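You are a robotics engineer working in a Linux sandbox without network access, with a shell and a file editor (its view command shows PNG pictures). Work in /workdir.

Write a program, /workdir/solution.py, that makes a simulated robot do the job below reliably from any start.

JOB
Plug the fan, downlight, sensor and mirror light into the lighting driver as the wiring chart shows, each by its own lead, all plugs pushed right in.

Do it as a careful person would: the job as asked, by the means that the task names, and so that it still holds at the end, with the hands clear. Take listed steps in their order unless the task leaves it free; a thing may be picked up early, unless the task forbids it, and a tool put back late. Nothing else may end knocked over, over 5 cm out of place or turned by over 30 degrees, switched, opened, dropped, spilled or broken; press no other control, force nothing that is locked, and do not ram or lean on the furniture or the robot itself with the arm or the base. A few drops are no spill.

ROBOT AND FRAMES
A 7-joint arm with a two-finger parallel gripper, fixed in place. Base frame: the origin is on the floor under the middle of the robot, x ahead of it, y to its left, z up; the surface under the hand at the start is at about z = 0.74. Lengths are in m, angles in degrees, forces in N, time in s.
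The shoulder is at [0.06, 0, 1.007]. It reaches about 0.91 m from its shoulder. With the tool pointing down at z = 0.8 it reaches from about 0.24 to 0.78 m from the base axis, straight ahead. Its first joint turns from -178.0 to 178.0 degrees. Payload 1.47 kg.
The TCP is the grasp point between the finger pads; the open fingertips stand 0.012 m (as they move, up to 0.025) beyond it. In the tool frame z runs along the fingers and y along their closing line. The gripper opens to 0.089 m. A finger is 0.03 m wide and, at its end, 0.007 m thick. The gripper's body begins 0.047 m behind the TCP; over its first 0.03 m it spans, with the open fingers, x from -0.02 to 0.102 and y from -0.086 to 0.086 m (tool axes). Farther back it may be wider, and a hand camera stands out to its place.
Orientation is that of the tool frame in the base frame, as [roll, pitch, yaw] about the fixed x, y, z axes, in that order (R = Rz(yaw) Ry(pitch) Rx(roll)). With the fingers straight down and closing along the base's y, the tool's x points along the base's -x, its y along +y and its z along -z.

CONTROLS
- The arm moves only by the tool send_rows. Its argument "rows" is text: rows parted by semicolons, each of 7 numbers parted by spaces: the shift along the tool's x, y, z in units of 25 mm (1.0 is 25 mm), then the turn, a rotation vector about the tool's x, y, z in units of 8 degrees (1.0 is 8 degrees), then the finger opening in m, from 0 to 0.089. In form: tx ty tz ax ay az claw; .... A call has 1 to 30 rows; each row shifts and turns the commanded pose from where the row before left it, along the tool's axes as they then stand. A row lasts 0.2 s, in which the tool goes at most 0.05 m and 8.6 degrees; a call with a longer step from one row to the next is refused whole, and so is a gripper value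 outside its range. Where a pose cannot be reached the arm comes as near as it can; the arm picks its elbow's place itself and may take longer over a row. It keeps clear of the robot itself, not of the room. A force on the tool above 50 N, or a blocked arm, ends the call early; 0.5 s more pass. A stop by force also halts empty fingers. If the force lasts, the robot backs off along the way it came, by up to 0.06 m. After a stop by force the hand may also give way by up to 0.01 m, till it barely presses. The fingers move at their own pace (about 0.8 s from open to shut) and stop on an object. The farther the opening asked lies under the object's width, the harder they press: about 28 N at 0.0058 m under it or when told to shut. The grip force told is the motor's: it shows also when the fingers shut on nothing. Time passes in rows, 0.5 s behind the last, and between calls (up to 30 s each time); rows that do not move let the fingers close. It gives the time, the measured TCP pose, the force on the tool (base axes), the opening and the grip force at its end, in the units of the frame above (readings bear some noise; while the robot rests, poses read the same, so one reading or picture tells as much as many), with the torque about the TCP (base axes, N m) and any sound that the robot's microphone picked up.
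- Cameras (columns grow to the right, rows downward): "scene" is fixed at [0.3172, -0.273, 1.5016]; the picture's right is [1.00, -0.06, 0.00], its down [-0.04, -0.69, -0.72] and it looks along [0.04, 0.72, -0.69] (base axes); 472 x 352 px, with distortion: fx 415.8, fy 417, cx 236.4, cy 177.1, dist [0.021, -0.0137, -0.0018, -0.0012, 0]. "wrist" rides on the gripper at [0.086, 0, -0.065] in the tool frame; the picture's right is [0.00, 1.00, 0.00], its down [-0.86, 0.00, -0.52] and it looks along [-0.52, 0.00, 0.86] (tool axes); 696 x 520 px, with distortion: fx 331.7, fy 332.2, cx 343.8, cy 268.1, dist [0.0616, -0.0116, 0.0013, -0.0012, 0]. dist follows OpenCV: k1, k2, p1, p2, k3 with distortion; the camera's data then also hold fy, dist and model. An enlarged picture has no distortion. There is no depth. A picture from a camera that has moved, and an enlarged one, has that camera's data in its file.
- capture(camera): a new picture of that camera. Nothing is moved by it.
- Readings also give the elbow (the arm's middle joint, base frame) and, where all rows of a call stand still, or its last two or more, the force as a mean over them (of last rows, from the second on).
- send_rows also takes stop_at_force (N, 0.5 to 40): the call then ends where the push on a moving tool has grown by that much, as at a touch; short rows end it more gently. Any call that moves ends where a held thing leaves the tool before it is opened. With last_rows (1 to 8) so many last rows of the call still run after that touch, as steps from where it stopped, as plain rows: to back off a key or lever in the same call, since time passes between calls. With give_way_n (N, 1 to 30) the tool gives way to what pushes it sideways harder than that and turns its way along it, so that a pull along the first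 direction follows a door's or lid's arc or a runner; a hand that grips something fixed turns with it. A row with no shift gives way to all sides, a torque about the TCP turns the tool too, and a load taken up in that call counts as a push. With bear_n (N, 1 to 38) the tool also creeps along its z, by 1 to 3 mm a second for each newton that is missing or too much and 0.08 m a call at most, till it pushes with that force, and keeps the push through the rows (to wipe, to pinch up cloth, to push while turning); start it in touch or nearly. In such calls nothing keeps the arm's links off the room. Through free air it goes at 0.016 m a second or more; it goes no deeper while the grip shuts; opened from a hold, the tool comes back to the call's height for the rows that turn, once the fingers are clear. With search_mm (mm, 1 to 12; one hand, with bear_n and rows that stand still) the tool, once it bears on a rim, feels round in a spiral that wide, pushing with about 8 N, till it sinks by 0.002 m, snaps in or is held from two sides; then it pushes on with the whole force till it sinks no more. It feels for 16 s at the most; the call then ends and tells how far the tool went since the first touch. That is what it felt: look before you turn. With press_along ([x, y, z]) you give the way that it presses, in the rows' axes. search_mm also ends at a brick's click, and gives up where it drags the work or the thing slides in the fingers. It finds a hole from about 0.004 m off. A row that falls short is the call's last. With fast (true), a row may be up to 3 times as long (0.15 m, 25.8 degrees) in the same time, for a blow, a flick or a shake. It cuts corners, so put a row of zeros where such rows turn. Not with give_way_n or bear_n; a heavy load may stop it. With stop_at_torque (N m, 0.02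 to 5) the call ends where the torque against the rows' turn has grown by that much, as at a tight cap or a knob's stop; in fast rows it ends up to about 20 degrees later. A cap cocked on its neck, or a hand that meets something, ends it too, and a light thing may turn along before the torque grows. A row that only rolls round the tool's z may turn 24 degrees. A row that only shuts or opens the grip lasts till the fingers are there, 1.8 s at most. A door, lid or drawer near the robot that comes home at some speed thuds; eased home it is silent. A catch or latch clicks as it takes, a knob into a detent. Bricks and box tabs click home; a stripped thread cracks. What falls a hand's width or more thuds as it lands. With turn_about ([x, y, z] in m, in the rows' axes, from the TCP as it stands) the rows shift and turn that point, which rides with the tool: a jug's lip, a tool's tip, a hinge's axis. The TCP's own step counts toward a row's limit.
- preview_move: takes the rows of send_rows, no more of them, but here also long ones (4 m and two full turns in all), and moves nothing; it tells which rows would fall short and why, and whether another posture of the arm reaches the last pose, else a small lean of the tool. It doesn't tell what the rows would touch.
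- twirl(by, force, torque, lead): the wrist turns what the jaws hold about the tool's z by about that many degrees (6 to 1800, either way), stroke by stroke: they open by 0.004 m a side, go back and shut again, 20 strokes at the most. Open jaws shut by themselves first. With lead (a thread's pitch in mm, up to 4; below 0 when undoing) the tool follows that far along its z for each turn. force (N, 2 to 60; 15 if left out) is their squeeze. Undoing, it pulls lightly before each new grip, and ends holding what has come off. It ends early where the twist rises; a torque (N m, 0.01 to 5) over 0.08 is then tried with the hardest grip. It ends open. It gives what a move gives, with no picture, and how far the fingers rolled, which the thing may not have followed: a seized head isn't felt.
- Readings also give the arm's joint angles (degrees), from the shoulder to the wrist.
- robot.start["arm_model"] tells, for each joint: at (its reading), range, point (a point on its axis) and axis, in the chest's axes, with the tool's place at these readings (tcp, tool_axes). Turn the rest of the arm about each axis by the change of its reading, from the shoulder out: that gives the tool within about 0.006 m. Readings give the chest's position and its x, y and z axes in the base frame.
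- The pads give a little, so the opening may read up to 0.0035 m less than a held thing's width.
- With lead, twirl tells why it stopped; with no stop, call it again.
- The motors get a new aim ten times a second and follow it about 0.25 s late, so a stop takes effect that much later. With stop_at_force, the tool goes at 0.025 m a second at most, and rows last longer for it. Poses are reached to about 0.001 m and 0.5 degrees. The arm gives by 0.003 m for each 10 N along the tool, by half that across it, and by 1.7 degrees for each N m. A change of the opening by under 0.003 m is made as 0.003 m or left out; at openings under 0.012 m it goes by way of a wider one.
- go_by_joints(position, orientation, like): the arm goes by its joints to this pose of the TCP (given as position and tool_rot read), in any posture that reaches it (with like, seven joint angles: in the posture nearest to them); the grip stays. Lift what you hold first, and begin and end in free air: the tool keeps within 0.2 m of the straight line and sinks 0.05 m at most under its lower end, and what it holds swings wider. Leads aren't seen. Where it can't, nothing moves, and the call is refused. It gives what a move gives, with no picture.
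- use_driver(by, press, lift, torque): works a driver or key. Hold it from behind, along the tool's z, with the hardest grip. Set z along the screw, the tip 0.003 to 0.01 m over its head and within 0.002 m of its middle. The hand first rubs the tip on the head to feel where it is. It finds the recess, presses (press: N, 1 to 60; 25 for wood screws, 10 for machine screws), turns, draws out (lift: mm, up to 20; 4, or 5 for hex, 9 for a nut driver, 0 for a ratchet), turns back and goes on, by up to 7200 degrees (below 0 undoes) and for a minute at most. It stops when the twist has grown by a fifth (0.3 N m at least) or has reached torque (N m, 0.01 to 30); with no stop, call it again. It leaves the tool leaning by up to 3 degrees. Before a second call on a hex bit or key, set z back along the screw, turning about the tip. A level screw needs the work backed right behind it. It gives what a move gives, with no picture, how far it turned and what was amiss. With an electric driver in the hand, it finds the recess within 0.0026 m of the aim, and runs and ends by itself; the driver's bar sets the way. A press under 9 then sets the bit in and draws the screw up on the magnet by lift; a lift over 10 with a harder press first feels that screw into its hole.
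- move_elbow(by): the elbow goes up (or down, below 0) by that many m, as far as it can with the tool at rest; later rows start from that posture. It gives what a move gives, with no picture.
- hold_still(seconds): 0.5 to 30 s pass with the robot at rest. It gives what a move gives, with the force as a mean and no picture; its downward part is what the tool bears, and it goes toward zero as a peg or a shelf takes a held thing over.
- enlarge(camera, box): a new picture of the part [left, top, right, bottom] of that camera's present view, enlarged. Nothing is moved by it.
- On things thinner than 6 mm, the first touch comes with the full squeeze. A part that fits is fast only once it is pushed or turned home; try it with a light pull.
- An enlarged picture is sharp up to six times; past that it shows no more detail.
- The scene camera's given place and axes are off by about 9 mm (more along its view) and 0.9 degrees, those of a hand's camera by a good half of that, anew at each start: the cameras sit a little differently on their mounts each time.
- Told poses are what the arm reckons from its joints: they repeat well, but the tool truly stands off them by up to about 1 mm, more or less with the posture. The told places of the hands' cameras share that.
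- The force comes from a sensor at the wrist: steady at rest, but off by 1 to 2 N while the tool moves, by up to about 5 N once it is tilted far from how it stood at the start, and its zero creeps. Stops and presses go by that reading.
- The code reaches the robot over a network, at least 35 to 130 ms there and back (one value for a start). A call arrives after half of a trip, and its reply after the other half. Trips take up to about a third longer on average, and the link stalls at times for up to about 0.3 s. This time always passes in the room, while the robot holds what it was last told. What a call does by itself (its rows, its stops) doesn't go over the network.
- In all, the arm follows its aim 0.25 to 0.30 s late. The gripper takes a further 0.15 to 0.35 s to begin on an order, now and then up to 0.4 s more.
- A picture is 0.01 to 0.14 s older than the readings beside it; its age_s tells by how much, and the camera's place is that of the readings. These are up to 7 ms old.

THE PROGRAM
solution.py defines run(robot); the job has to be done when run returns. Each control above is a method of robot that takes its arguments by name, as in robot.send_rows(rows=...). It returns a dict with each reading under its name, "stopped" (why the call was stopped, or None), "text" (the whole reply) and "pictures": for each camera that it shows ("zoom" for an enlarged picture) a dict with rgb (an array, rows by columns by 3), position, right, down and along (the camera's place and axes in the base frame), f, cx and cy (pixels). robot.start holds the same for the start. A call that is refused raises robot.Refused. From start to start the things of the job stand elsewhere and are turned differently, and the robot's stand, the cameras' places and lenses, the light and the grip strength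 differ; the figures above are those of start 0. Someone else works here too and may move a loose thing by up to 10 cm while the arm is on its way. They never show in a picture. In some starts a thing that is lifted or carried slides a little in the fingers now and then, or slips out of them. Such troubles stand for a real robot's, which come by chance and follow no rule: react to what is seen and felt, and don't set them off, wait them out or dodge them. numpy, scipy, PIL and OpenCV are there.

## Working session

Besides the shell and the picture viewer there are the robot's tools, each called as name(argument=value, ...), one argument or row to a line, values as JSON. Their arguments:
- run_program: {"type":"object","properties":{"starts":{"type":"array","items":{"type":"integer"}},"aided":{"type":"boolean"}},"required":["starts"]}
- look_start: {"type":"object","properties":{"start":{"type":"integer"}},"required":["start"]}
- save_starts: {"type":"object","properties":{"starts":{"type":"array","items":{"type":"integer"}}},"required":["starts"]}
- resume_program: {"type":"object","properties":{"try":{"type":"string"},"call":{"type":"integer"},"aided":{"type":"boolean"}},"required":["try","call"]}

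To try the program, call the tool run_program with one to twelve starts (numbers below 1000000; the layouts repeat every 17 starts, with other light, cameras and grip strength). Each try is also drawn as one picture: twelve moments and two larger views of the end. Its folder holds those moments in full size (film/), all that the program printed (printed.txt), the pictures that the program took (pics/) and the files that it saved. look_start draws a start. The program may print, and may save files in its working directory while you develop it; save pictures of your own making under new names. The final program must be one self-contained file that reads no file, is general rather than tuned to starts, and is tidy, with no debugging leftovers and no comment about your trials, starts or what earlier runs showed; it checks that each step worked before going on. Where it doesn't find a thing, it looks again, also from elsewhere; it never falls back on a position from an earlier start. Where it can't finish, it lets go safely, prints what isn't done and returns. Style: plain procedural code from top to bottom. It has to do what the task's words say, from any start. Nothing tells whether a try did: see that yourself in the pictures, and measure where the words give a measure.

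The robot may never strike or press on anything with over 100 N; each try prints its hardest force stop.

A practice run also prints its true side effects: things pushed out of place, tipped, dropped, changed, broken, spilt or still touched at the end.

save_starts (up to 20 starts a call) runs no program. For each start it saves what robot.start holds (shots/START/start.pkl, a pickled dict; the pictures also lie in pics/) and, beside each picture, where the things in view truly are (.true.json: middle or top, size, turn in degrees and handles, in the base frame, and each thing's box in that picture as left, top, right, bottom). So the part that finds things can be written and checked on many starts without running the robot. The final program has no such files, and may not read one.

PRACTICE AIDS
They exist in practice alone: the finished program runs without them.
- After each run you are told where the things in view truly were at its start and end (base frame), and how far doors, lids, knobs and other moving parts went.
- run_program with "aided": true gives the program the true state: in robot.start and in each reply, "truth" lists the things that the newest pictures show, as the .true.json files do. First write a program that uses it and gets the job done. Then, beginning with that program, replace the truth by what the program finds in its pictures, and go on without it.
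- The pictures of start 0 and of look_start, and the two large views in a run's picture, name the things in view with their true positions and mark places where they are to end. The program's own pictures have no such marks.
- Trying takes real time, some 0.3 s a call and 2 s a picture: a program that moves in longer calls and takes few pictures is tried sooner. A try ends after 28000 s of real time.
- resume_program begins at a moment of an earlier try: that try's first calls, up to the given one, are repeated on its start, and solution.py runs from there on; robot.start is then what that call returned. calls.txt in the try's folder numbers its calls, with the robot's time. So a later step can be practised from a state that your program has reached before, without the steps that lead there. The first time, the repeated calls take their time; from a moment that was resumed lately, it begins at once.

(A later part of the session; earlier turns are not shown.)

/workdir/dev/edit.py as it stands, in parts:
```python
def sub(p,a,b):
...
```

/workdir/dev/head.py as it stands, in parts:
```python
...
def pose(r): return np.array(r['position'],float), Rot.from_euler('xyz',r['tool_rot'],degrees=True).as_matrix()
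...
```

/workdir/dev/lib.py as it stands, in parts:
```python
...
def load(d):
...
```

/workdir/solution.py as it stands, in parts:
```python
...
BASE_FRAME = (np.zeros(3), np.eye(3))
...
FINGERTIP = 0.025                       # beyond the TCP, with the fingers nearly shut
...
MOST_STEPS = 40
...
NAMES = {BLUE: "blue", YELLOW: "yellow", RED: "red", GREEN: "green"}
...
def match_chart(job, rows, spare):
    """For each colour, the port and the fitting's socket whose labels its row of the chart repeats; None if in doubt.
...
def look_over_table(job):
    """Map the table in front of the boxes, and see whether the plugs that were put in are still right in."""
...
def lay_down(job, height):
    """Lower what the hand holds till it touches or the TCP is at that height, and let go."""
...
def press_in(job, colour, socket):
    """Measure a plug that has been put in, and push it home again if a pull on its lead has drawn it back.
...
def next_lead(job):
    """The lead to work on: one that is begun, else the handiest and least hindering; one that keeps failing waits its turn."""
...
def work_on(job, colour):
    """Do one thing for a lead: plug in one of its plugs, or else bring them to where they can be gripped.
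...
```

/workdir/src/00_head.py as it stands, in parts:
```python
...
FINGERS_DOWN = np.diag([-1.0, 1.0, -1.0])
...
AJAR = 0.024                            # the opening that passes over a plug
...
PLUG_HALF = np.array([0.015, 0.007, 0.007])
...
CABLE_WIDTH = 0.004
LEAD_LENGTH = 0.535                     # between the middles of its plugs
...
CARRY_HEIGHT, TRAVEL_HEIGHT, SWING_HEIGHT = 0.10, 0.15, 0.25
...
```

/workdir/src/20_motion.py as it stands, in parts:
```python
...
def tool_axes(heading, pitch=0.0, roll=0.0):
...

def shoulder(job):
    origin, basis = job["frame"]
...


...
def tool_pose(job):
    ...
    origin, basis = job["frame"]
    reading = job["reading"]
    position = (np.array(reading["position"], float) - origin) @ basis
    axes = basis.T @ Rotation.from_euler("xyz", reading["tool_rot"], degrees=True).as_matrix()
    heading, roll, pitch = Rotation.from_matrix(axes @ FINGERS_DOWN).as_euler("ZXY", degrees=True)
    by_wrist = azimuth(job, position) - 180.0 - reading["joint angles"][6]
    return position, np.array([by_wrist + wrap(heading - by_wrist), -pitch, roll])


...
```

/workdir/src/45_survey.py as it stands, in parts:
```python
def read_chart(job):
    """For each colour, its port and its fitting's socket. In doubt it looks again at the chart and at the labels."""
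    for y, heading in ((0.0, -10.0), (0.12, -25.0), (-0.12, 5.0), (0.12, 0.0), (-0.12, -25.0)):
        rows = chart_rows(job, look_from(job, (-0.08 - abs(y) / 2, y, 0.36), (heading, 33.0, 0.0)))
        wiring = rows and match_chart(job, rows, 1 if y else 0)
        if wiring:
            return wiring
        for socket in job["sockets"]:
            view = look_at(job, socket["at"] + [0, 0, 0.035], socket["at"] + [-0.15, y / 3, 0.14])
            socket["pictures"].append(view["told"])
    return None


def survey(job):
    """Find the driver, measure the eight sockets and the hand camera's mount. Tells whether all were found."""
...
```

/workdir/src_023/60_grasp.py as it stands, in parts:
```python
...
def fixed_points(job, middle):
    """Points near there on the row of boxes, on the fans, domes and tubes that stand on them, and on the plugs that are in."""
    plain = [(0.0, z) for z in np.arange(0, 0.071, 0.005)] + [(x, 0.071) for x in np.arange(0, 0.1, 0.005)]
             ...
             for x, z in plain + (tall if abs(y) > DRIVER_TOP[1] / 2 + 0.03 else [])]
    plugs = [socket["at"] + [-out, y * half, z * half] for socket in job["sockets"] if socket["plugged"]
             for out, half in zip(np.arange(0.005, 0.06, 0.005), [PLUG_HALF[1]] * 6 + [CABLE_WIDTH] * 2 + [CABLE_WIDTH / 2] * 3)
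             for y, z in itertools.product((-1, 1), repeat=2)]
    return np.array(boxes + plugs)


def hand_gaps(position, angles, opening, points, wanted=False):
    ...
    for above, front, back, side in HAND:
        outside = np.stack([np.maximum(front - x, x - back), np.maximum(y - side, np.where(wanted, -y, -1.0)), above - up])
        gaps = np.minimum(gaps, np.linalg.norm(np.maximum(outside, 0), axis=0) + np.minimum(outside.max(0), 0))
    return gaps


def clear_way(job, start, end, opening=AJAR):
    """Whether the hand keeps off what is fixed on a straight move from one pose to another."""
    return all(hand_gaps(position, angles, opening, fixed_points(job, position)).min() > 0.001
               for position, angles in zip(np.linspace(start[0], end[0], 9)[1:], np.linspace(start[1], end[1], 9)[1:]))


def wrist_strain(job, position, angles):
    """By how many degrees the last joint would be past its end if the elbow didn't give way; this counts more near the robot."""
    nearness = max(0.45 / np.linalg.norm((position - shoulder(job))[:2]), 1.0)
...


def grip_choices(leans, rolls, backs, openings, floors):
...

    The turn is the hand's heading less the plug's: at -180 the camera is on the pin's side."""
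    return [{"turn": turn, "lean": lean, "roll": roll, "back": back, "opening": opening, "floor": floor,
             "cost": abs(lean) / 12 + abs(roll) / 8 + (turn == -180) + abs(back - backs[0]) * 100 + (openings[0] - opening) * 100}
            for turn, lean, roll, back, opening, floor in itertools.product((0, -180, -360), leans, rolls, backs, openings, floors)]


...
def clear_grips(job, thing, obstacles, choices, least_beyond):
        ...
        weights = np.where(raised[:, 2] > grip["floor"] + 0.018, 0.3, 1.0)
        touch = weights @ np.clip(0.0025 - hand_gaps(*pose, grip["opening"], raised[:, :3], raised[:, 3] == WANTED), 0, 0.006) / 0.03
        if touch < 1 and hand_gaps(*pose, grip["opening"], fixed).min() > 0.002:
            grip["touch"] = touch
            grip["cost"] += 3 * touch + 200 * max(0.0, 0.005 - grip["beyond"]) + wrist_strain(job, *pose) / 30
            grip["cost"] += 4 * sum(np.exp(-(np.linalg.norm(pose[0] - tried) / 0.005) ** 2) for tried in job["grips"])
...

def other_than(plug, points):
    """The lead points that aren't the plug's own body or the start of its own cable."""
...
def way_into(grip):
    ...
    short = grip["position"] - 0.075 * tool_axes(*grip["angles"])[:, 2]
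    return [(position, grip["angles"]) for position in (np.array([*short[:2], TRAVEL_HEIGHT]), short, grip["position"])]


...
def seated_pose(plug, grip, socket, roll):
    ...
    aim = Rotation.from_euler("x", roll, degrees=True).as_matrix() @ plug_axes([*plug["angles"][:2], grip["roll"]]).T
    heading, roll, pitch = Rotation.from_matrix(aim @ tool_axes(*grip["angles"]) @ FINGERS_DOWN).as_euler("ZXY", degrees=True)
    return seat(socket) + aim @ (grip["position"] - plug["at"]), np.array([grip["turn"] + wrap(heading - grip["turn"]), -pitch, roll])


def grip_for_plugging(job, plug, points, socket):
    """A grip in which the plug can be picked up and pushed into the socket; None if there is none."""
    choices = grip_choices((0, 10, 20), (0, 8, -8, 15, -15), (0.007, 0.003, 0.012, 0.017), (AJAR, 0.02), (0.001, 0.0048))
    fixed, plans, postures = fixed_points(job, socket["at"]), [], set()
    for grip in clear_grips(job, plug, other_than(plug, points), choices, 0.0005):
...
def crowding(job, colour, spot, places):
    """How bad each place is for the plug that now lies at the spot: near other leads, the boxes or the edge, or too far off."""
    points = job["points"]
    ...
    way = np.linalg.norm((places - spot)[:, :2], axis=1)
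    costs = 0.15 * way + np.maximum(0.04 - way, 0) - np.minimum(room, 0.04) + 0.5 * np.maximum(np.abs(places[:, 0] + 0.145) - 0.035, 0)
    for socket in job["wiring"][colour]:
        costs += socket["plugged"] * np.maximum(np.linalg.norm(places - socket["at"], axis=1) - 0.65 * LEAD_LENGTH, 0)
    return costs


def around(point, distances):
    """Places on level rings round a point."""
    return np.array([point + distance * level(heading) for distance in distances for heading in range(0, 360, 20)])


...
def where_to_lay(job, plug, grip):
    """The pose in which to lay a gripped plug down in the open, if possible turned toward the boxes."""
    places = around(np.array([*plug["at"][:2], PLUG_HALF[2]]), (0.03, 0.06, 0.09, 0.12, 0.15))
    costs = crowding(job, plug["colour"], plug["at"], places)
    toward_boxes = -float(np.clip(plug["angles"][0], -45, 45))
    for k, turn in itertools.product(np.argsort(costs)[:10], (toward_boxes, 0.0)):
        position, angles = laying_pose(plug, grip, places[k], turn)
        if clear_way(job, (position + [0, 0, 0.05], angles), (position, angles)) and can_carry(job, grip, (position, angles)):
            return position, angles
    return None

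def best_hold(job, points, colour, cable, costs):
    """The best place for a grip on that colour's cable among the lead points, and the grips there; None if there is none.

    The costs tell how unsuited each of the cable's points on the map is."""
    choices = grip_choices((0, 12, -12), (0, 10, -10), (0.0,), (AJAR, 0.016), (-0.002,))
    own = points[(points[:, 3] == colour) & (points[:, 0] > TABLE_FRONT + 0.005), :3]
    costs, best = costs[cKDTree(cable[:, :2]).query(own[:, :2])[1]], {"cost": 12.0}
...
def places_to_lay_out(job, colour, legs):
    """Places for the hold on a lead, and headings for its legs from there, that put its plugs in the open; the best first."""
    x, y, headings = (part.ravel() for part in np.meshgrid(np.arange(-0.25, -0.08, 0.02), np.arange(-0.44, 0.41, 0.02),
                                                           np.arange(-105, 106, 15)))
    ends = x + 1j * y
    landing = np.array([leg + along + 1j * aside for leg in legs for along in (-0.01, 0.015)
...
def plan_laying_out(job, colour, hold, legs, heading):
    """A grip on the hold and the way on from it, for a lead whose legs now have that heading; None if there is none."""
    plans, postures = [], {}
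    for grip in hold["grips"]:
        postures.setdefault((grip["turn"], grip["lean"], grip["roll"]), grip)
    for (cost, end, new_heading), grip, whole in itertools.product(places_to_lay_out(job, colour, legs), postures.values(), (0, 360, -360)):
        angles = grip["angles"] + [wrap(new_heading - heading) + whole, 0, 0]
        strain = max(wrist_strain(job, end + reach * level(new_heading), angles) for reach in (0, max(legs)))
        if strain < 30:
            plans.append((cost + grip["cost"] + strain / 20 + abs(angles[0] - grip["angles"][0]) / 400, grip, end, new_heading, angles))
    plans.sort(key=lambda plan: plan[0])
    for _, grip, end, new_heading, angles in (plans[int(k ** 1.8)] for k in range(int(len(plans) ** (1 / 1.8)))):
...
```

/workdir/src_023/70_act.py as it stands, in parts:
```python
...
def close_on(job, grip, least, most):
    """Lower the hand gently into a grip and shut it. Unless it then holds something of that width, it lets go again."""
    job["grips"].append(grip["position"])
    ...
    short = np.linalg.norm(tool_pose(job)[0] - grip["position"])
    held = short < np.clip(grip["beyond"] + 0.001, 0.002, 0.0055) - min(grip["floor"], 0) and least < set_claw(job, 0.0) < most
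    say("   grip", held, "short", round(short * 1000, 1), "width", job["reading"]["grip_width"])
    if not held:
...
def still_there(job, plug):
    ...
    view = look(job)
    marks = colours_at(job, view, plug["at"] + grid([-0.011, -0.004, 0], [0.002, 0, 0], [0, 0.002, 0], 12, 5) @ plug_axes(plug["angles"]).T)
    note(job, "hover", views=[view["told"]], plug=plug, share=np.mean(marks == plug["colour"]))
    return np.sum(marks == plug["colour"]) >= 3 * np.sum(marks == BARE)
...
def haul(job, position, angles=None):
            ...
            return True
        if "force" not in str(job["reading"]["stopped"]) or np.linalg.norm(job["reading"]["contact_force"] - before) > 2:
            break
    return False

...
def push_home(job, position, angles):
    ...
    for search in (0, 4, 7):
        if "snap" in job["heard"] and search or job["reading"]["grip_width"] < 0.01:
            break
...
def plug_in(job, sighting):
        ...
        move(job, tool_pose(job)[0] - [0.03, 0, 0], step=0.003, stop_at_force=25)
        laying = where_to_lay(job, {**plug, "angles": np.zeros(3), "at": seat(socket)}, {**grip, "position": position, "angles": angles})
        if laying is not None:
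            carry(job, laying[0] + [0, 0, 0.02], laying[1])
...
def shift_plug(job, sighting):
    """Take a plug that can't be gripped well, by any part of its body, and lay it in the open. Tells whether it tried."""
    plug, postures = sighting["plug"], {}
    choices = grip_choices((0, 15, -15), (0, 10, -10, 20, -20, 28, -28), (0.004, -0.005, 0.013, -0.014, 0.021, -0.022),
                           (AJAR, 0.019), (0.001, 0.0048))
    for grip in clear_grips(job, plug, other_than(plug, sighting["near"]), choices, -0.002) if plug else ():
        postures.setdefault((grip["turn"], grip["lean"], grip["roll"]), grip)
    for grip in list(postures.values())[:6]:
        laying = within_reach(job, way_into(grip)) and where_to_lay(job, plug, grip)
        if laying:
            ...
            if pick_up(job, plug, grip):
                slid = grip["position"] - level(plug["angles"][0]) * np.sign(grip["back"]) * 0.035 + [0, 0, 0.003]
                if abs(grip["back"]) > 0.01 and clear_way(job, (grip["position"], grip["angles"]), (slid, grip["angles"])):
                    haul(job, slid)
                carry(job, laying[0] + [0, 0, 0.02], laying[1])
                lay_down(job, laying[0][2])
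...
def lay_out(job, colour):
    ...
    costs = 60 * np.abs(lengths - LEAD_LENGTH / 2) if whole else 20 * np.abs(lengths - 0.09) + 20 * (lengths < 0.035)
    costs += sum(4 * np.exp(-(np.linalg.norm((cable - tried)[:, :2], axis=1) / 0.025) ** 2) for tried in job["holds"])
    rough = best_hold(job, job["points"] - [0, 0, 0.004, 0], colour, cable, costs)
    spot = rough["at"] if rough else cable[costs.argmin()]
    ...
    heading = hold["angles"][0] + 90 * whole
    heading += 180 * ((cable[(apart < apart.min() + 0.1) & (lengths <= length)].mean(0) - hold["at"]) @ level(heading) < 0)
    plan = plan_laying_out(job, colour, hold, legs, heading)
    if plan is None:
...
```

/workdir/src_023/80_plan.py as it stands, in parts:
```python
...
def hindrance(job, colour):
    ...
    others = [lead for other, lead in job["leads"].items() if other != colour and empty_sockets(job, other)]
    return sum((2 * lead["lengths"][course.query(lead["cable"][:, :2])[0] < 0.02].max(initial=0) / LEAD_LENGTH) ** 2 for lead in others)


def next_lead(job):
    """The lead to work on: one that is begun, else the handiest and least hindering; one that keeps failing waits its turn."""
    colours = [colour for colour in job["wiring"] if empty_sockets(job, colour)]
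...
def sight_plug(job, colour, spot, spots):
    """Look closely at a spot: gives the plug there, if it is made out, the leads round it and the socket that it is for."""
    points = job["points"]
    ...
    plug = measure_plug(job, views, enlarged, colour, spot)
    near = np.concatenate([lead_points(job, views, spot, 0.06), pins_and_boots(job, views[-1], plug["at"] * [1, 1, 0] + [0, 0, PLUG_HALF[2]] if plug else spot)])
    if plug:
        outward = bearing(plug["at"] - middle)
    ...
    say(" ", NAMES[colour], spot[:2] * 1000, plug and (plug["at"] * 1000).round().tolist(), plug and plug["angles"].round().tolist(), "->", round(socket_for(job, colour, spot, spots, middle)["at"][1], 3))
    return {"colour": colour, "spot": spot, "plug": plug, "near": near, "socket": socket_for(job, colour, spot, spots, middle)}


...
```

```bash
cd /workdir && python3 - <<'E'
exec(open('dev/edit.py').read())
f='60_grasp.py'
sub(f,'''    """Points near there on the row of boxes, on the fans, domes and tubes that stand on them, and on the plugs that are in."""''',
'''    """Points near there on the boxes, on the fans, domes and tubes on top of them, and on the plugs that are in."""''')
sub(f,'''    plugs = [socket["at"] + [-out, y * half, z * half] for socket in job["sockets"] if socket["plugged"]
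             for out, half in zip(np.arange(0.005, 0.06, 0.005), [PLUG_HALF[1]] * 6 + [CABLE_WIDTH] * 2 + [CABLE_WIDTH / 2] * 3)
             for y, z in itertools.product((-1, 1), repeat=2)]
''','''    halves = [PLUG_HALF[1]] * 6 + [CABLE_WIDTH] * 2 + [CABLE_WIDTH / 2] * 3
    plugs = [socket["at"] + [-out, y * half, z * half] for socket in job["sockets"] if socket["plugged"]
             for out, half in zip(np.arange(0.005, 0.06, 0.005), halves)
             for y, z in itertools.product((-1, 1), repeat=2)]
''')
sub(f,'''        outside = np.stack([np.maximum(front - x, x - back), np.maximum(y - side, np.where(wanted, -y, -1.0)), above - up])
''','''        across = np.maximum(y - side, np.where(wanted, -y, -1.0))
        outside = np.stack([np.maximum(front - x, x - back), across, above - up])
''')
sub(f,'''def clear_way(job, start, end, opening=AJAR):''','''def clear_way(job, start, end):''')
sub(f,'''    return all(hand_gaps(position, angles, opening, fixed_points(job, position)).min() > 0.001
               for position, angles in zip(np.linspace(start[0], end[0], 9)[1:], np.linspace(start[1], end[1], 9)[1:]))
''','''    poses = zip(np.linspace(start[0], end[0], 9)[1:], np.linspace(start[1], end[1], 9)[1:])
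    return all(hand_gaps(*pose, AJAR, fixed_points(job, pose[0])).min() > 0.001 for pose in poses)
''')
sub(f,'''    """By how many degrees the last joint would be past its end if the elbow didn't give way; this counts more near the robot."""''',
'''    """How far the last joint would be past its end if the elbow didn't give way. It counts more near the robot."""''')
sub(f,'''    return [{"turn": turn, "lean": lean, "roll": roll, "back": back, "opening": opening, "floor": floor,
             "cost": abs(lean) / 12 + abs(roll) / 8 + (turn == -180) + abs(back - backs[0]) * 100 + (openings[0] - opening) * 100}
            for turn, lean, roll, back, opening, floor in itertools.product((0, -180, -360), leans, rolls, backs, openings, floors)]
''','''    choices = []
    for turn, lean, roll in itertools.product((0, -180, -360), leans, rolls):
        for back, opening, floor in itertools.product(backs, openings, floors):
            cost = abs(lean) / 12 + abs(roll) / 8 + (turn == -180)
            cost += abs(back - backs[0]) * 100 + (openings[0] - opening) * 100
            choices.append({"turn": turn, "lean": lean, "roll": roll, "back": back, "opening": opening,
                            "floor": floor, "cost": cost})
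    return choices
''')
sub(f,'''        touch = weights @ np.clip(0.0025 - hand_gaps(*pose, grip["opening"], raised[:, :3], raised[:, 3] == WANTED), 0, 0.006) / 0.03
''','''        gaps = hand_gaps(*pose, grip["opening"], raised[:, :3], raised[:, 3] == WANTED)
        touch = weights @ np.clip(0.0025 - gaps, 0, 0.006) / 0.03
''')
sub(f,'''            grip["touch"] = touch
''','''            grip["touch"] = touch  # dev
''')
sub(f,'''    return [(position, grip["angles"]) for position in (np.array([*short[:2], TRAVEL_HEIGHT]), short, grip["position"])]
''','''    return [(position, grip["angles"]) for position in (np.array([*short[:2], TRAVEL_HEIGHT]), short, grip["position"])]
''')
sub(f,'''    heading, roll, pitch = Rotation.from_matrix(aim @ tool_axes(*grip["angles"]) @ FINGERS_DOWN).as_euler("ZXY", degrees=True)
    return seat(socket) + aim @ (grip["position"] - plug["at"]), np.array([grip["turn"] + wrap(heading - grip["turn"]), -pitch, roll])
''','''    position = seat(socket) + aim @ (grip["position"] - plug["at"])
    return position, tool_angles(aim @ tool_axes(*grip["angles"]), grip["turn"])
''')
sub(f,'''    choices = grip_choices((0, 10, 20), (0, 8, -8, 15, -15), (0.007, 0.003, 0.012, 0.017), (AJAR, 0.02), (0.001, 0.0048))
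''','''    choices = grip_choices(leans=(0, 10, 20), rolls=(0, 8, -8, 15, -15), backs=(0.007, 0.003, 0.012, 0.017),
                           openings=(AJAR, 0.02), floors=(0.001, 0.0048))
''')
sub(f,'''    """How bad each place is for the plug that now lies at the spot: near other leads, the boxes or the edge, or too far off."""''',
'''    """How bad each place is for the plug at the spot: near other leads, the boxes or the edge, or too far off."""''')
sub(f,'''    costs = 0.15 * way + np.maximum(0.04 - way, 0) - np.minimum(room, 0.04) + 0.5 * np.maximum(np.abs(places[:, 0] + 0.145) - 0.035, 0)
    for socket in job["wiring"][colour]:
        costs += socket["plugged"] * np.maximum(np.linalg.norm(places - socket["at"], axis=1) - 0.65 * LEAD_LENGTH, 0)
    return costs


def around(point, distances):
    """Places on level rings round a point."""
    return np.array([point + distance * level(heading) for distance in distances for heading in range(0, 360, 20)])
''','''    costs = 0.15 * way + np.maximum(0.04 - way, 0) - np.minimum(room, 0.04)
    costs += 0.5 * np.maximum(np.abs(places[:, 0] + 0.145) - 0.035, 0)
    for socket in job["wiring"][colour]:
        costs += socket["plugged"] * np.maximum(np.linalg.norm(places - socket["at"], axis=1) - 0.65 * LEAD_LENGTH, 0)
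    return costs
''')
sub(f,'''    places = around(np.array([*plug["at"][:2], PLUG_HALF[2]]), (0.03, 0.06, 0.09, 0.12, 0.15))
''','''    places = np.array([[*plug["at"][:2], PLUG_HALF[2]] + distance * level(heading)
                       for distance in (0.03, 0.06, 0.09, 0.12, 0.15) for heading in range(0, 360, 20)])
''')
sub(f,'''        position, angles = laying_pose(plug, grip, places[k], turn)
        if clear_way(job, (position + [0, 0, 0.05], angles), (position, angles)) and can_carry(job, grip, (position, angles)):
            return position, angles
''','''        position, angles = pose = laying_pose(plug, grip, places[k], turn)
        if clear_way(job, (position + [0, 0, 0.05], angles), pose) and can_carry(job, grip, pose):
            return pose
''')
sub(f,'''    """The best place for a grip on that colour's cable among the lead points, and the grips there; None if there is none.

    The costs tell how unsuited each of the cable's points on the map is."""
    choices = grip_choices((0, 12, -12), (0, 10, -10), (0.0,), (AJAR, 0.016), (-0.002,))
''','''    """The best place among the lead points for gripping that colour's cable, with its grips; None if there is none.

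    The costs tell how unsuited each of the cable's points on the map is."""
    choices = grip_choices(leans=(0, 12, -12), rolls=(0, 10, -10), backs=(0,), openings=(AJAR, 0.016), floors=(-0.002,))
''')
sub(f,'''    """Places for the hold on a lead, and headings for its legs from there, that put its plugs in the open; the best first."""
    x, y, headings = (part.ravel() for part in np.meshgrid(np.arange(-0.25, -0.08, 0.02), np.arange(-0.44, 0.41, 0.02),
                                                           np.arange(-105, 106, 15)))
''','''    """The best places for the hold on a lead, with their costs and its legs' headings, to put its plugs in the open."""
    choices = np.meshgrid(np.arange(-0.25, -0.08, 0.02), np.arange(-0.44, 0.41, 0.02), np.arange(-105, 106, 15))
    x, y, headings = (part.ravel() for part in choices)
''')
sub(f,'''    """A grip on the hold and the way on from it, for a lead whose legs now have that heading; None if there is none."""
    plans, postures = [], {}
    for grip in hold["grips"]:
        postures.setdefault((grip["turn"], grip["lean"], grip["roll"]), grip)
    for (cost, end, new_heading), grip, whole in itertools.product(places_to_lay_out(job, colour, legs), postures.values(), (0, 360, -360)):
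        angles = grip["angles"] + [wrap(new_heading - heading) + whole, 0, 0]
        strain = max(wrist_strain(job, end + reach * level(new_heading), angles) for reach in (0, max(legs)))
        if strain < 30:
            plans.append((cost + grip["cost"] + strain / 20 + abs(angles[0] - grip["angles"][0]) / 400, grip, end, new_heading, angles))
''','''    """A grip on the hold and the way on from it, for a lead whose legs now have that heading; None if there is none."""
    plans = []
    for cost, end, new_heading in places_to_lay_out(job, colour, legs):
        for grip, whole in itertools.product(best_of_each_posture(hold["grips"]), (0, 360, -360)):
            turn = wrap(new_heading - heading) + whole
            angles = grip["angles"] + [turn, 0, 0]
            strain = max(wrist_strain(job, end + reach * level(new_heading), angles) for reach in (0, max(legs)))
            if strain < 30:
                plans.append((cost + grip["cost"] + strain / 20 + abs(turn) / 400, grip, end, new_heading, angles))
''')
sub(f,'''def other_than(plug, points):''','''def best_of_each_posture(grips):
    """The first of the grips for each turn, lean and roll of the hand."""
    postures = {}
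    for grip in grips:
        postures.setdefault((grip["turn"], grip["lean"], grip["roll"]), grip)
    return list(postures.values())


def other_than(plug, points):''')
f='20_motion.py'
sub(f,'''def shoulder(job):''','''def tool_angles(axes, near):
    """The heading, pitch and roll of the tool's axes, with the heading within half a turn of the given one."""
    heading, roll, pitch = Rotation.from_matrix(axes @ FINGERS_DOWN).as_euler("ZXY", degrees=True)
    return np.array([near + wrap(heading - near), -pitch, roll])


def shoulder(job):''')
sub(f,'''    heading, roll, pitch = Rotation.from_matrix(axes @ FINGERS_DOWN).as_euler("ZXY", degrees=True)
    by_wrist = azimuth(job, position) - 180.0 - reading["joint angles"][6]
    return position, np.array([by_wrist + wrap(heading - by_wrist), -pitch, roll])
''','''    return position, tool_angles(axes, azimuth(job, position) - 180.0 - reading["joint angles"][6])
''')

f='70_act.py'
sub(f,'''    """Lower the hand gently into a grip and shut it. Unless it then holds something of that width, it lets go again."""''',
'''    """Lower the hand gently into a grip and shut it. Unless it then holds something of that width, it lets go."""''')
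sub(f,'''    held = short < np.clip(grip["beyond"] + 0.001, 0.002, 0.0055) - min(grip["floor"], 0) and least < set_claw(job, 0.0) < most
''','''    allowed = np.clip(grip["beyond"] + 0.001, 0.002, 0.0055) - min(grip["floor"], 0)
    held = short < allowed and least < set_claw(job, 0.0) < most
''')
sub(f,'''    marks = colours_at(job, view, plug["at"] + grid([-0.011, -0.004, 0], [0.002, 0, 0], [0, 0.002, 0], 12, 5) @ plug_axes(plug["angles"]).T)
''','''    body = grid([-0.011, -0.004, 0], [0.002, 0, 0], [0, 0.002, 0], 12, 5)
    marks = colours_at(job, view, plug["at"] + body @ plug_axes(plug["angles"]).T)
''')
sub(f,'''        if "force" not in str(job["reading"]["stopped"]) or np.linalg.norm(job["reading"]["contact_force"] - before) > 2:
            break
''','''        reading = job["reading"]
        if "force" not in str(reading["stopped"]) or np.linalg.norm(reading["contact_force"] - before) > 2:
            break
''')
sub(f,'''        if "snap" in job["heard"] and search or job["reading"]["grip_width"] < 0.01:''','''        if (search and "snap" in job["heard"]) or job["reading"]["grip_width"] < 0.01:''')
sub(f,'''        laying = where_to_lay(job, {**plug, "angles": np.zeros(3), "at": seat(socket)}, {**grip, "position": position, "angles": angles})
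''','''        laying = where_to_lay(job, {**plug, "at": seat(socket), "angles": np.zeros(3)},
                              {**grip, "position": position, "angles": angles})
''')
sub(f,'''    """Take a plug that can't be gripped well, by any part of its body, and lay it in the open. Tells whether it tried."""
    plug, postures = sighting["plug"], {}
    choices = grip_choices((0, 15, -15), (0, 10, -10, 20, -20, 28, -28), (0.004, -0.005, 0.013, -0.014, 0.021, -0.022),
                           (AJAR, 0.019), (0.001, 0.0048))
    for grip in clear_grips(job, plug, other_than(plug, sighting["near"]), choices, -0.002) if plug else ():
        postures.setdefault((grip["turn"], grip["lean"], grip["roll"]), grip)
    for grip in list(postures.values())[:6]:
''','''    """Take an awkward plug by any part of its body, and lay it in the open. Tells whether it tried."""
    plug = sighting["plug"]
    if plug is None:
        return False
    choices = grip_choices(leans=(0, 15, -15), rolls=(0, 10, -10, 20, -20, 28, -28),
                           backs=(0.004, -0.005, 0.013, -0.014, 0.021, -0.022),
                           openings=(AJAR, 0.019), floors=(0.001, 0.0048))
    grips = clear_grips(job, plug, other_than(plug, sighting["near"]), choices, -0.002)
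    for grip in best_of_each_posture(grips)[:6]:
''')
sub(f,'''                slid = grip["position"] - level(plug["angles"][0]) * np.sign(grip["back"]) * 0.035 + [0, 0, 0.003]
                if abs(grip["back"]) > 0.01 and clear_way(job, (grip["position"], grip["angles"]), (slid, grip["angles"])):
                    haul(job, slid)
''','''                position, angles = grip["position"], grip["angles"]
                drawn_out = position - level(plug["angles"][0]) * np.sign(grip["back"]) * 0.035 + [0, 0, 0.003]
                if abs(grip["back"]) > 0.01 and clear_way(job, (position, angles), (drawn_out, angles)):
                    haul(job, drawn_out)
''')
sub(f,'''    costs += sum(4 * np.exp(-(np.linalg.norm((cable - tried)[:, :2], axis=1) / 0.025) ** 2) for tried in job["holds"])
''','''    costs += sum(4 * np.exp(-(np.linalg.norm((cable - tried)[:, :2], axis=1) / 0.025) ** 2) for tried in job["holds"])
''')
sub(f,'''    heading += 180 * ((cable[(apart < apart.min() + 0.1) & (lengths <= length)].mean(0) - hold["at"]) @ level(heading) < 0)
''','''    toward_plugs = cable[(apart < apart.min() + 0.1) & (lengths <= length)].mean(0) - hold["at"]
    heading += 180 * (toward_plugs @ level(heading) < 0)
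''')

f='80_plan.py'
sub(f,'''    return sum((2 * lead["lengths"][course.query(lead["cable"][:, :2])[0] < 0.02].max(initial=0) / LEAD_LENGTH) ** 2 for lead in others)
''','''    covered = [lead["lengths"][course.query(lead["cable"][:, :2])[0] < 0.02].max(initial=0) for lead in others]
    return sum((2 * length / LEAD_LENGTH) ** 2 for length in covered)
''')
sub(f,'''    """The lead to work on: one that is begun, else the handiest and least hindering; one that keeps failing waits its turn."""''',
'''    """The lead to work on: one that is begun, else the handiest and least hindering. One that keeps failing waits."""''')
sub(f,'''    """Look closely at a spot: gives the plug there, if it is made out, the leads round it and the socket that it is for."""''',
'''    """Look closely at a spot: gives the plug there, if it is made out, the leads round it and its socket."""''')
sub(f,'''    near = np.concatenate([lead_points(job, views, spot, 0.06), pins_and_boots(job, views[-1], plug["at"] * [1, 1, 0] + [0, 0, PLUG_HALF[2]] if plug else spot)])
''','''    under = np.array([*plug["at"][:2], PLUG_HALF[2]]) if plug else spot
    near = np.concatenate([lead_points(job, views, spot, 0.06), pins_and_boots(job, views[-1], under)])
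''')
sub(f,'''    return {"colour": colour, "spot": spot, "plug": plug, "near": near, "socket": socket_for(job, colour, spot, spots, middle)}
''','''    return {"plug": plug, "near": near, "socket": socket_for(job, colour, spot, spots, middle)}
''')
E
grep -n 'sighting\[' src/*.py | cut -c1-140; python3 dev/final.py; awk 'length>120 && !/^ *(say|note)\(/ {print FILENAME":"FNR": "$0}' src/*.py
```

```text
src/70_act.py:113:    plug, socket = sighting["plug"], sighting["socket"]
src/70_act.py:114:    grip = plug and grip_for_plugging(job, plug, sighting["near"], socket)
src/70_act.py:166:    plug = sighting["plug"]
src/70_act.py:172:    grips = clear_grips(job, plug, other_than(plug, sighting["near"]), choices, -0.002)
unused globals {'run'}
1370 lines; 4 over 120
src/60_grasp.py:225:     way = [start + [0, 0, 0.03], [min(start[0], -0.13), start[1], top / 2], [-0.14, np.clip(start[1], -0.33, 0.22), top],
src/90_run.py:6:            "steps": dict.fromkeys(NAMES, 0), "laid_out": dict.fromkeys(NAMES, 0), "on_top": None, "tries": [], "grips": [], "holds": []}
src/90_run.py:14:     ends = sorted(((colour, socket) for colour, sockets in job["wiring"].items() for socket in sockets), key=lambda end: end[1]["at"][1])
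src/90_run.py:24:         print(f"Not done: the {NAMES[colour]} lead isn't plugged right into {'the driver' if socket['is_port'] else 'its fitting'}.")
```

```bash
cd /workdir && cat > src/90_run.py <<'E'
def wire_up(job):
    """Work on the leads till all plugs are in and have passed the check, or the steps are used up."""
    ends = [(colour, socket) for colour, sockets in job["wiring"].items() for socket in sockets]
    ends.sort(key=lambda end: end[1]["at"][1])
    for _ in range(MOST_STEPS):
        look_over_table(job)
        colour = next_lead(job)
        if colour is not None:
            work_on(job, colour)
        elif all([press_in(job, *end) for end in ends]):
            return


def report(job):
    """Print what isn't done."""
    if not job["wiring"]:
        print("Not done: nothing is plugged in.")
        return
    left = [(colour, socket) for colour, sockets in job["wiring"].items() for socket in sockets
            if socket["stands_out"] or not socket["plugged"]]
    for colour, socket in left:
        where = "the driver" if socket["is_port"] else "its fitting"
        print(f"Not done: the {NAMES[colour]} lead isn't plugged right into {where}.")
    if not left:
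        print("All eight plugs are in, as the chart shows.")


def run(robot):
    tool = Rotation.from_euler("xyz", robot.start["tool_rot"], degrees=True).as_matrix()
    eye = np.subtract(robot.start["pictures"]["wrist"]["position"], robot.start["position"]) @ tool
    job = {"robot": robot, "reading": robot.start, "heard": "", "claw": AJAR,
           "frame": BASE_FRAME, "eye": eye, "mount": np.zeros(6), "sockets": [], "wiring": None,
           "steps": dict.fromkeys(NAMES, 0), "laid_out": dict.fromkeys(NAMES, 0), "on_top": None,
           "tries": [], "grips": [], "holds": []}
    try:
        if not survey(job):
            print("The driver and the eight sockets weren't found.")
        elif not read_chart(job):
            print("The wiring chart couldn't be read.")
        else:
            wire_up(job)
    except robot.Refused as refusal:
        print("The robot refused a call:", refusal)
        if job["claw"] < CABLE_WIDTH:
            lay_down(job, FINGERTIP + CABLE_WIDTH / 2)
    report(job)
E
python3 - <<'E'
exec(open('dev/edit.py').read())
sub('60_grasp.py','''    way = [start + [0, 0, 0.03], [min(start[0], -0.13), start[1], top / 2], [-0.14, np.clip(start[1], -0.33, 0.22), top],
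           first + [0, 0, top], first + [0, 0, top - 0.06]]
''','''    way = [start + [0, 0, 0.03], [min(start[0], -0.13), start[1], top / 2],
           [-0.14, np.clip(start[1], -0.33, 0.22), top], first + [0, 0, top], first + [0, 0, top - 0.06]]
''')
sub('45_survey.py','''    """For each colour, its port and its fitting's socket. In doubt it looks again at the chart and at the labels."""''',
'''    """Note each colour's port and its fitting's socket. In doubt it looks again at the chart and at the labels.

    Tells whether the chart was read."""''')
sub('45_survey.py','''        wiring = rows and match_chart(job, rows, 1 if y else 0)
        if wiring:
            return wiring
''','''        job["wiring"] = rows and match_chart(job, rows, 1 if y else 0)
        if job["wiring"]:
            return True
''')
sub('45_survey.py','''            socket["pictures"].append(view["told"])
    return None
''','''            socket["pictures"].append(view["told"])
    return False
''')
E
python3 dev/final.py; grep -n "^# ---" solution.py; grep -n "^def " solution.py | awk -F'[ (]' '{printf "%s ", $2}'
```

```text
unused globals {'run'}
1392 lines; 0 over 120
62:# ---------------------------------------------------------------- camera geometry
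187:# ---------------------------------------------------------------- moving and looking
337:# ---------------------------------------------------------------- the driver, the fittings and their sockets
462:# ---------------------------------------------------------------- the wiring chart
574:# ---------------------------------------------------------------- the leads and their plugs
799:# ---------------------------------------------------------------- choosing a grip
1051:# ---------------------------------------------------------------- handling the plugs
1263:# ---------------------------------------------------------------- what to do next
unit level bearing wrap as_view distort project rays on_plane grid sample grey disc chroma colours_in colours_at tool_axes tool_angles shoulder azimuth tool_pose rows_between as_text send move facing overhang unwind within_reach set_claw look look_from close_up look_at row_frame driver_frame find_driver peak_offset holes_in gather_holes calibrate lettering socket_labels chart_rows match_chart read_chart survey plug_axes table_map plugs_on_map outline edge_distances fit_plug turn_pin_ahead lead_points seat looks_seated look_over_table look_closely pins_and_boots measure_plug empty_sockets filled_seats along_cable read_map fixed_points hand_gaps clear_way wrist_strain grip_choices place_grip clear_grips best_of_each_posture other_than way_into carrying_way can_carry seated_pose grip_for_plugging crowding laying_pose where_to_lay best_hold places_to_lay_out laying_out_way plan_laying_out rise let_go reach_for close_on still_there pick_up haul carry lay_down press push_home plug_in press_in shift_plug lay_out lies_badly hindrance next_lead socket_for sight_plug work_on wire_up report run 
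```

```bash
cd /workdir && python3 - <<'E'
s=open('src/45_survey.py').read()
i=s.index('def survey(job)')
read,surv=s[:i].rstrip('\n'),s[i:].rstrip('\n')
open('src/31_sockets.py','a').write('')
a=open('src/31_sockets.py').read().rstrip('\n'); open('src/31_sockets.py','w').write(a+'\n\n\n'+surv+'\n')
a=open('src/40_chart.py').read().rstrip('\n'); open('src/40_chart.py','w').write(a+'\n\n\n'+read+'\n')
import os; os.remove('src/45_survey.py')
E
python3 dev/final.py; python3 - <<'E'
# offline check that the tidied planner gives the same grips and plans as before
import glob,pickle,sys,itertools
sys.path.insert(0,'/workdir/dev')
def build(d):
    g={'say':lambda *a:None,'note':lambda *a,**k:None,'say_move':lambda *a:None,'grip_text':lambda g:''}
    for f in sorted(glob.glob(f'/workdir/{d}/*.py')): exec(compile(open(f).read(),f,'exec'),g)
    g['within_reach']=lambda job,poses:True
    return g
old,new=build('src_023'),build('src')
import numpy as np, cv2
f=open('runs/023_start19/log.pkl','rb'); n=0
while f.peek(1):
    e=pickle.load(f)
    if e['kind']=='map':
        st=e['state']; marks=e['marks']
    if e['kind'] in('close','cable'):
        res=[]
        for g in (old,new):
            job=pickle.loads(st); job.update(grips=[],holds=[])
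            pts=g['grid']([0.04,0.55,0.007],[0,-0.001,0],[-0.001,0,0],1100,345); g['read_map'](job,marks,pts)
            views=[g['as_view']({**p,'rgb':cv2.imdecode(p['rgb'],1)},job['frame'],job['mount']) for p in e['views']]
            near=np.concatenate([g['lead_points'](job,views,e['at'],0.06),g['pins_and_boots'](job,views[-1],e['at'])])
            r=[len(near),near.sum().round(6)]
            if e['kind']=='close' and e['plug']:
                enl=[g['as_view']({**p,'rgb':cv2.imdecode(p['rgb'],1)},job['frame'],job['mount']) for p in e['enlarged']]
                pl=g['measure_plug'](job,views,enl,e['colour'],e['at']); r.append(pl['angles'].round(4).tolist())
                so=g['empty_sockets'](job,e['colour'])[0]
                gr=g['grip_for_plugging'](job,e['plug'],near,so)
                if gr:
                    r+= [gr['position'].round(6).tolist(),np.concatenate(g['seated_pose'](e['plug'],gr,so,15)).round(6).tolist()]
                    w=g['where_to_lay'](job,e['plug'],gr); r.append(w and np.concatenate(w).round(6).tolist())
            else:
                L=job['leads'][e['colour']]
                h=g['best_hold'](job,near,e['colour'],L['cable'],60*np.abs(L['lengths']-0.2675))
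                if h:
                    p=g['plan_laying_out'](job,e['colour'],h,[0.25,0.25],h['angles'][0]+90); r.append(np.array([np.concatenate(w) for w in p[1]]).round(6).tolist())
            r.append([round(g['hindrance'](job,c),6) for c in range(4)])
            res.append(r)
        n+=1; print(e['kind'],res[0]==res[1],end='; ')
E
```

```text
unused globals {'run'}
1392 lines; 0 over 120
cable True; close True; close True; cable True; close True; close True; close True; close True; close True; cable True; close True; close True; 
```

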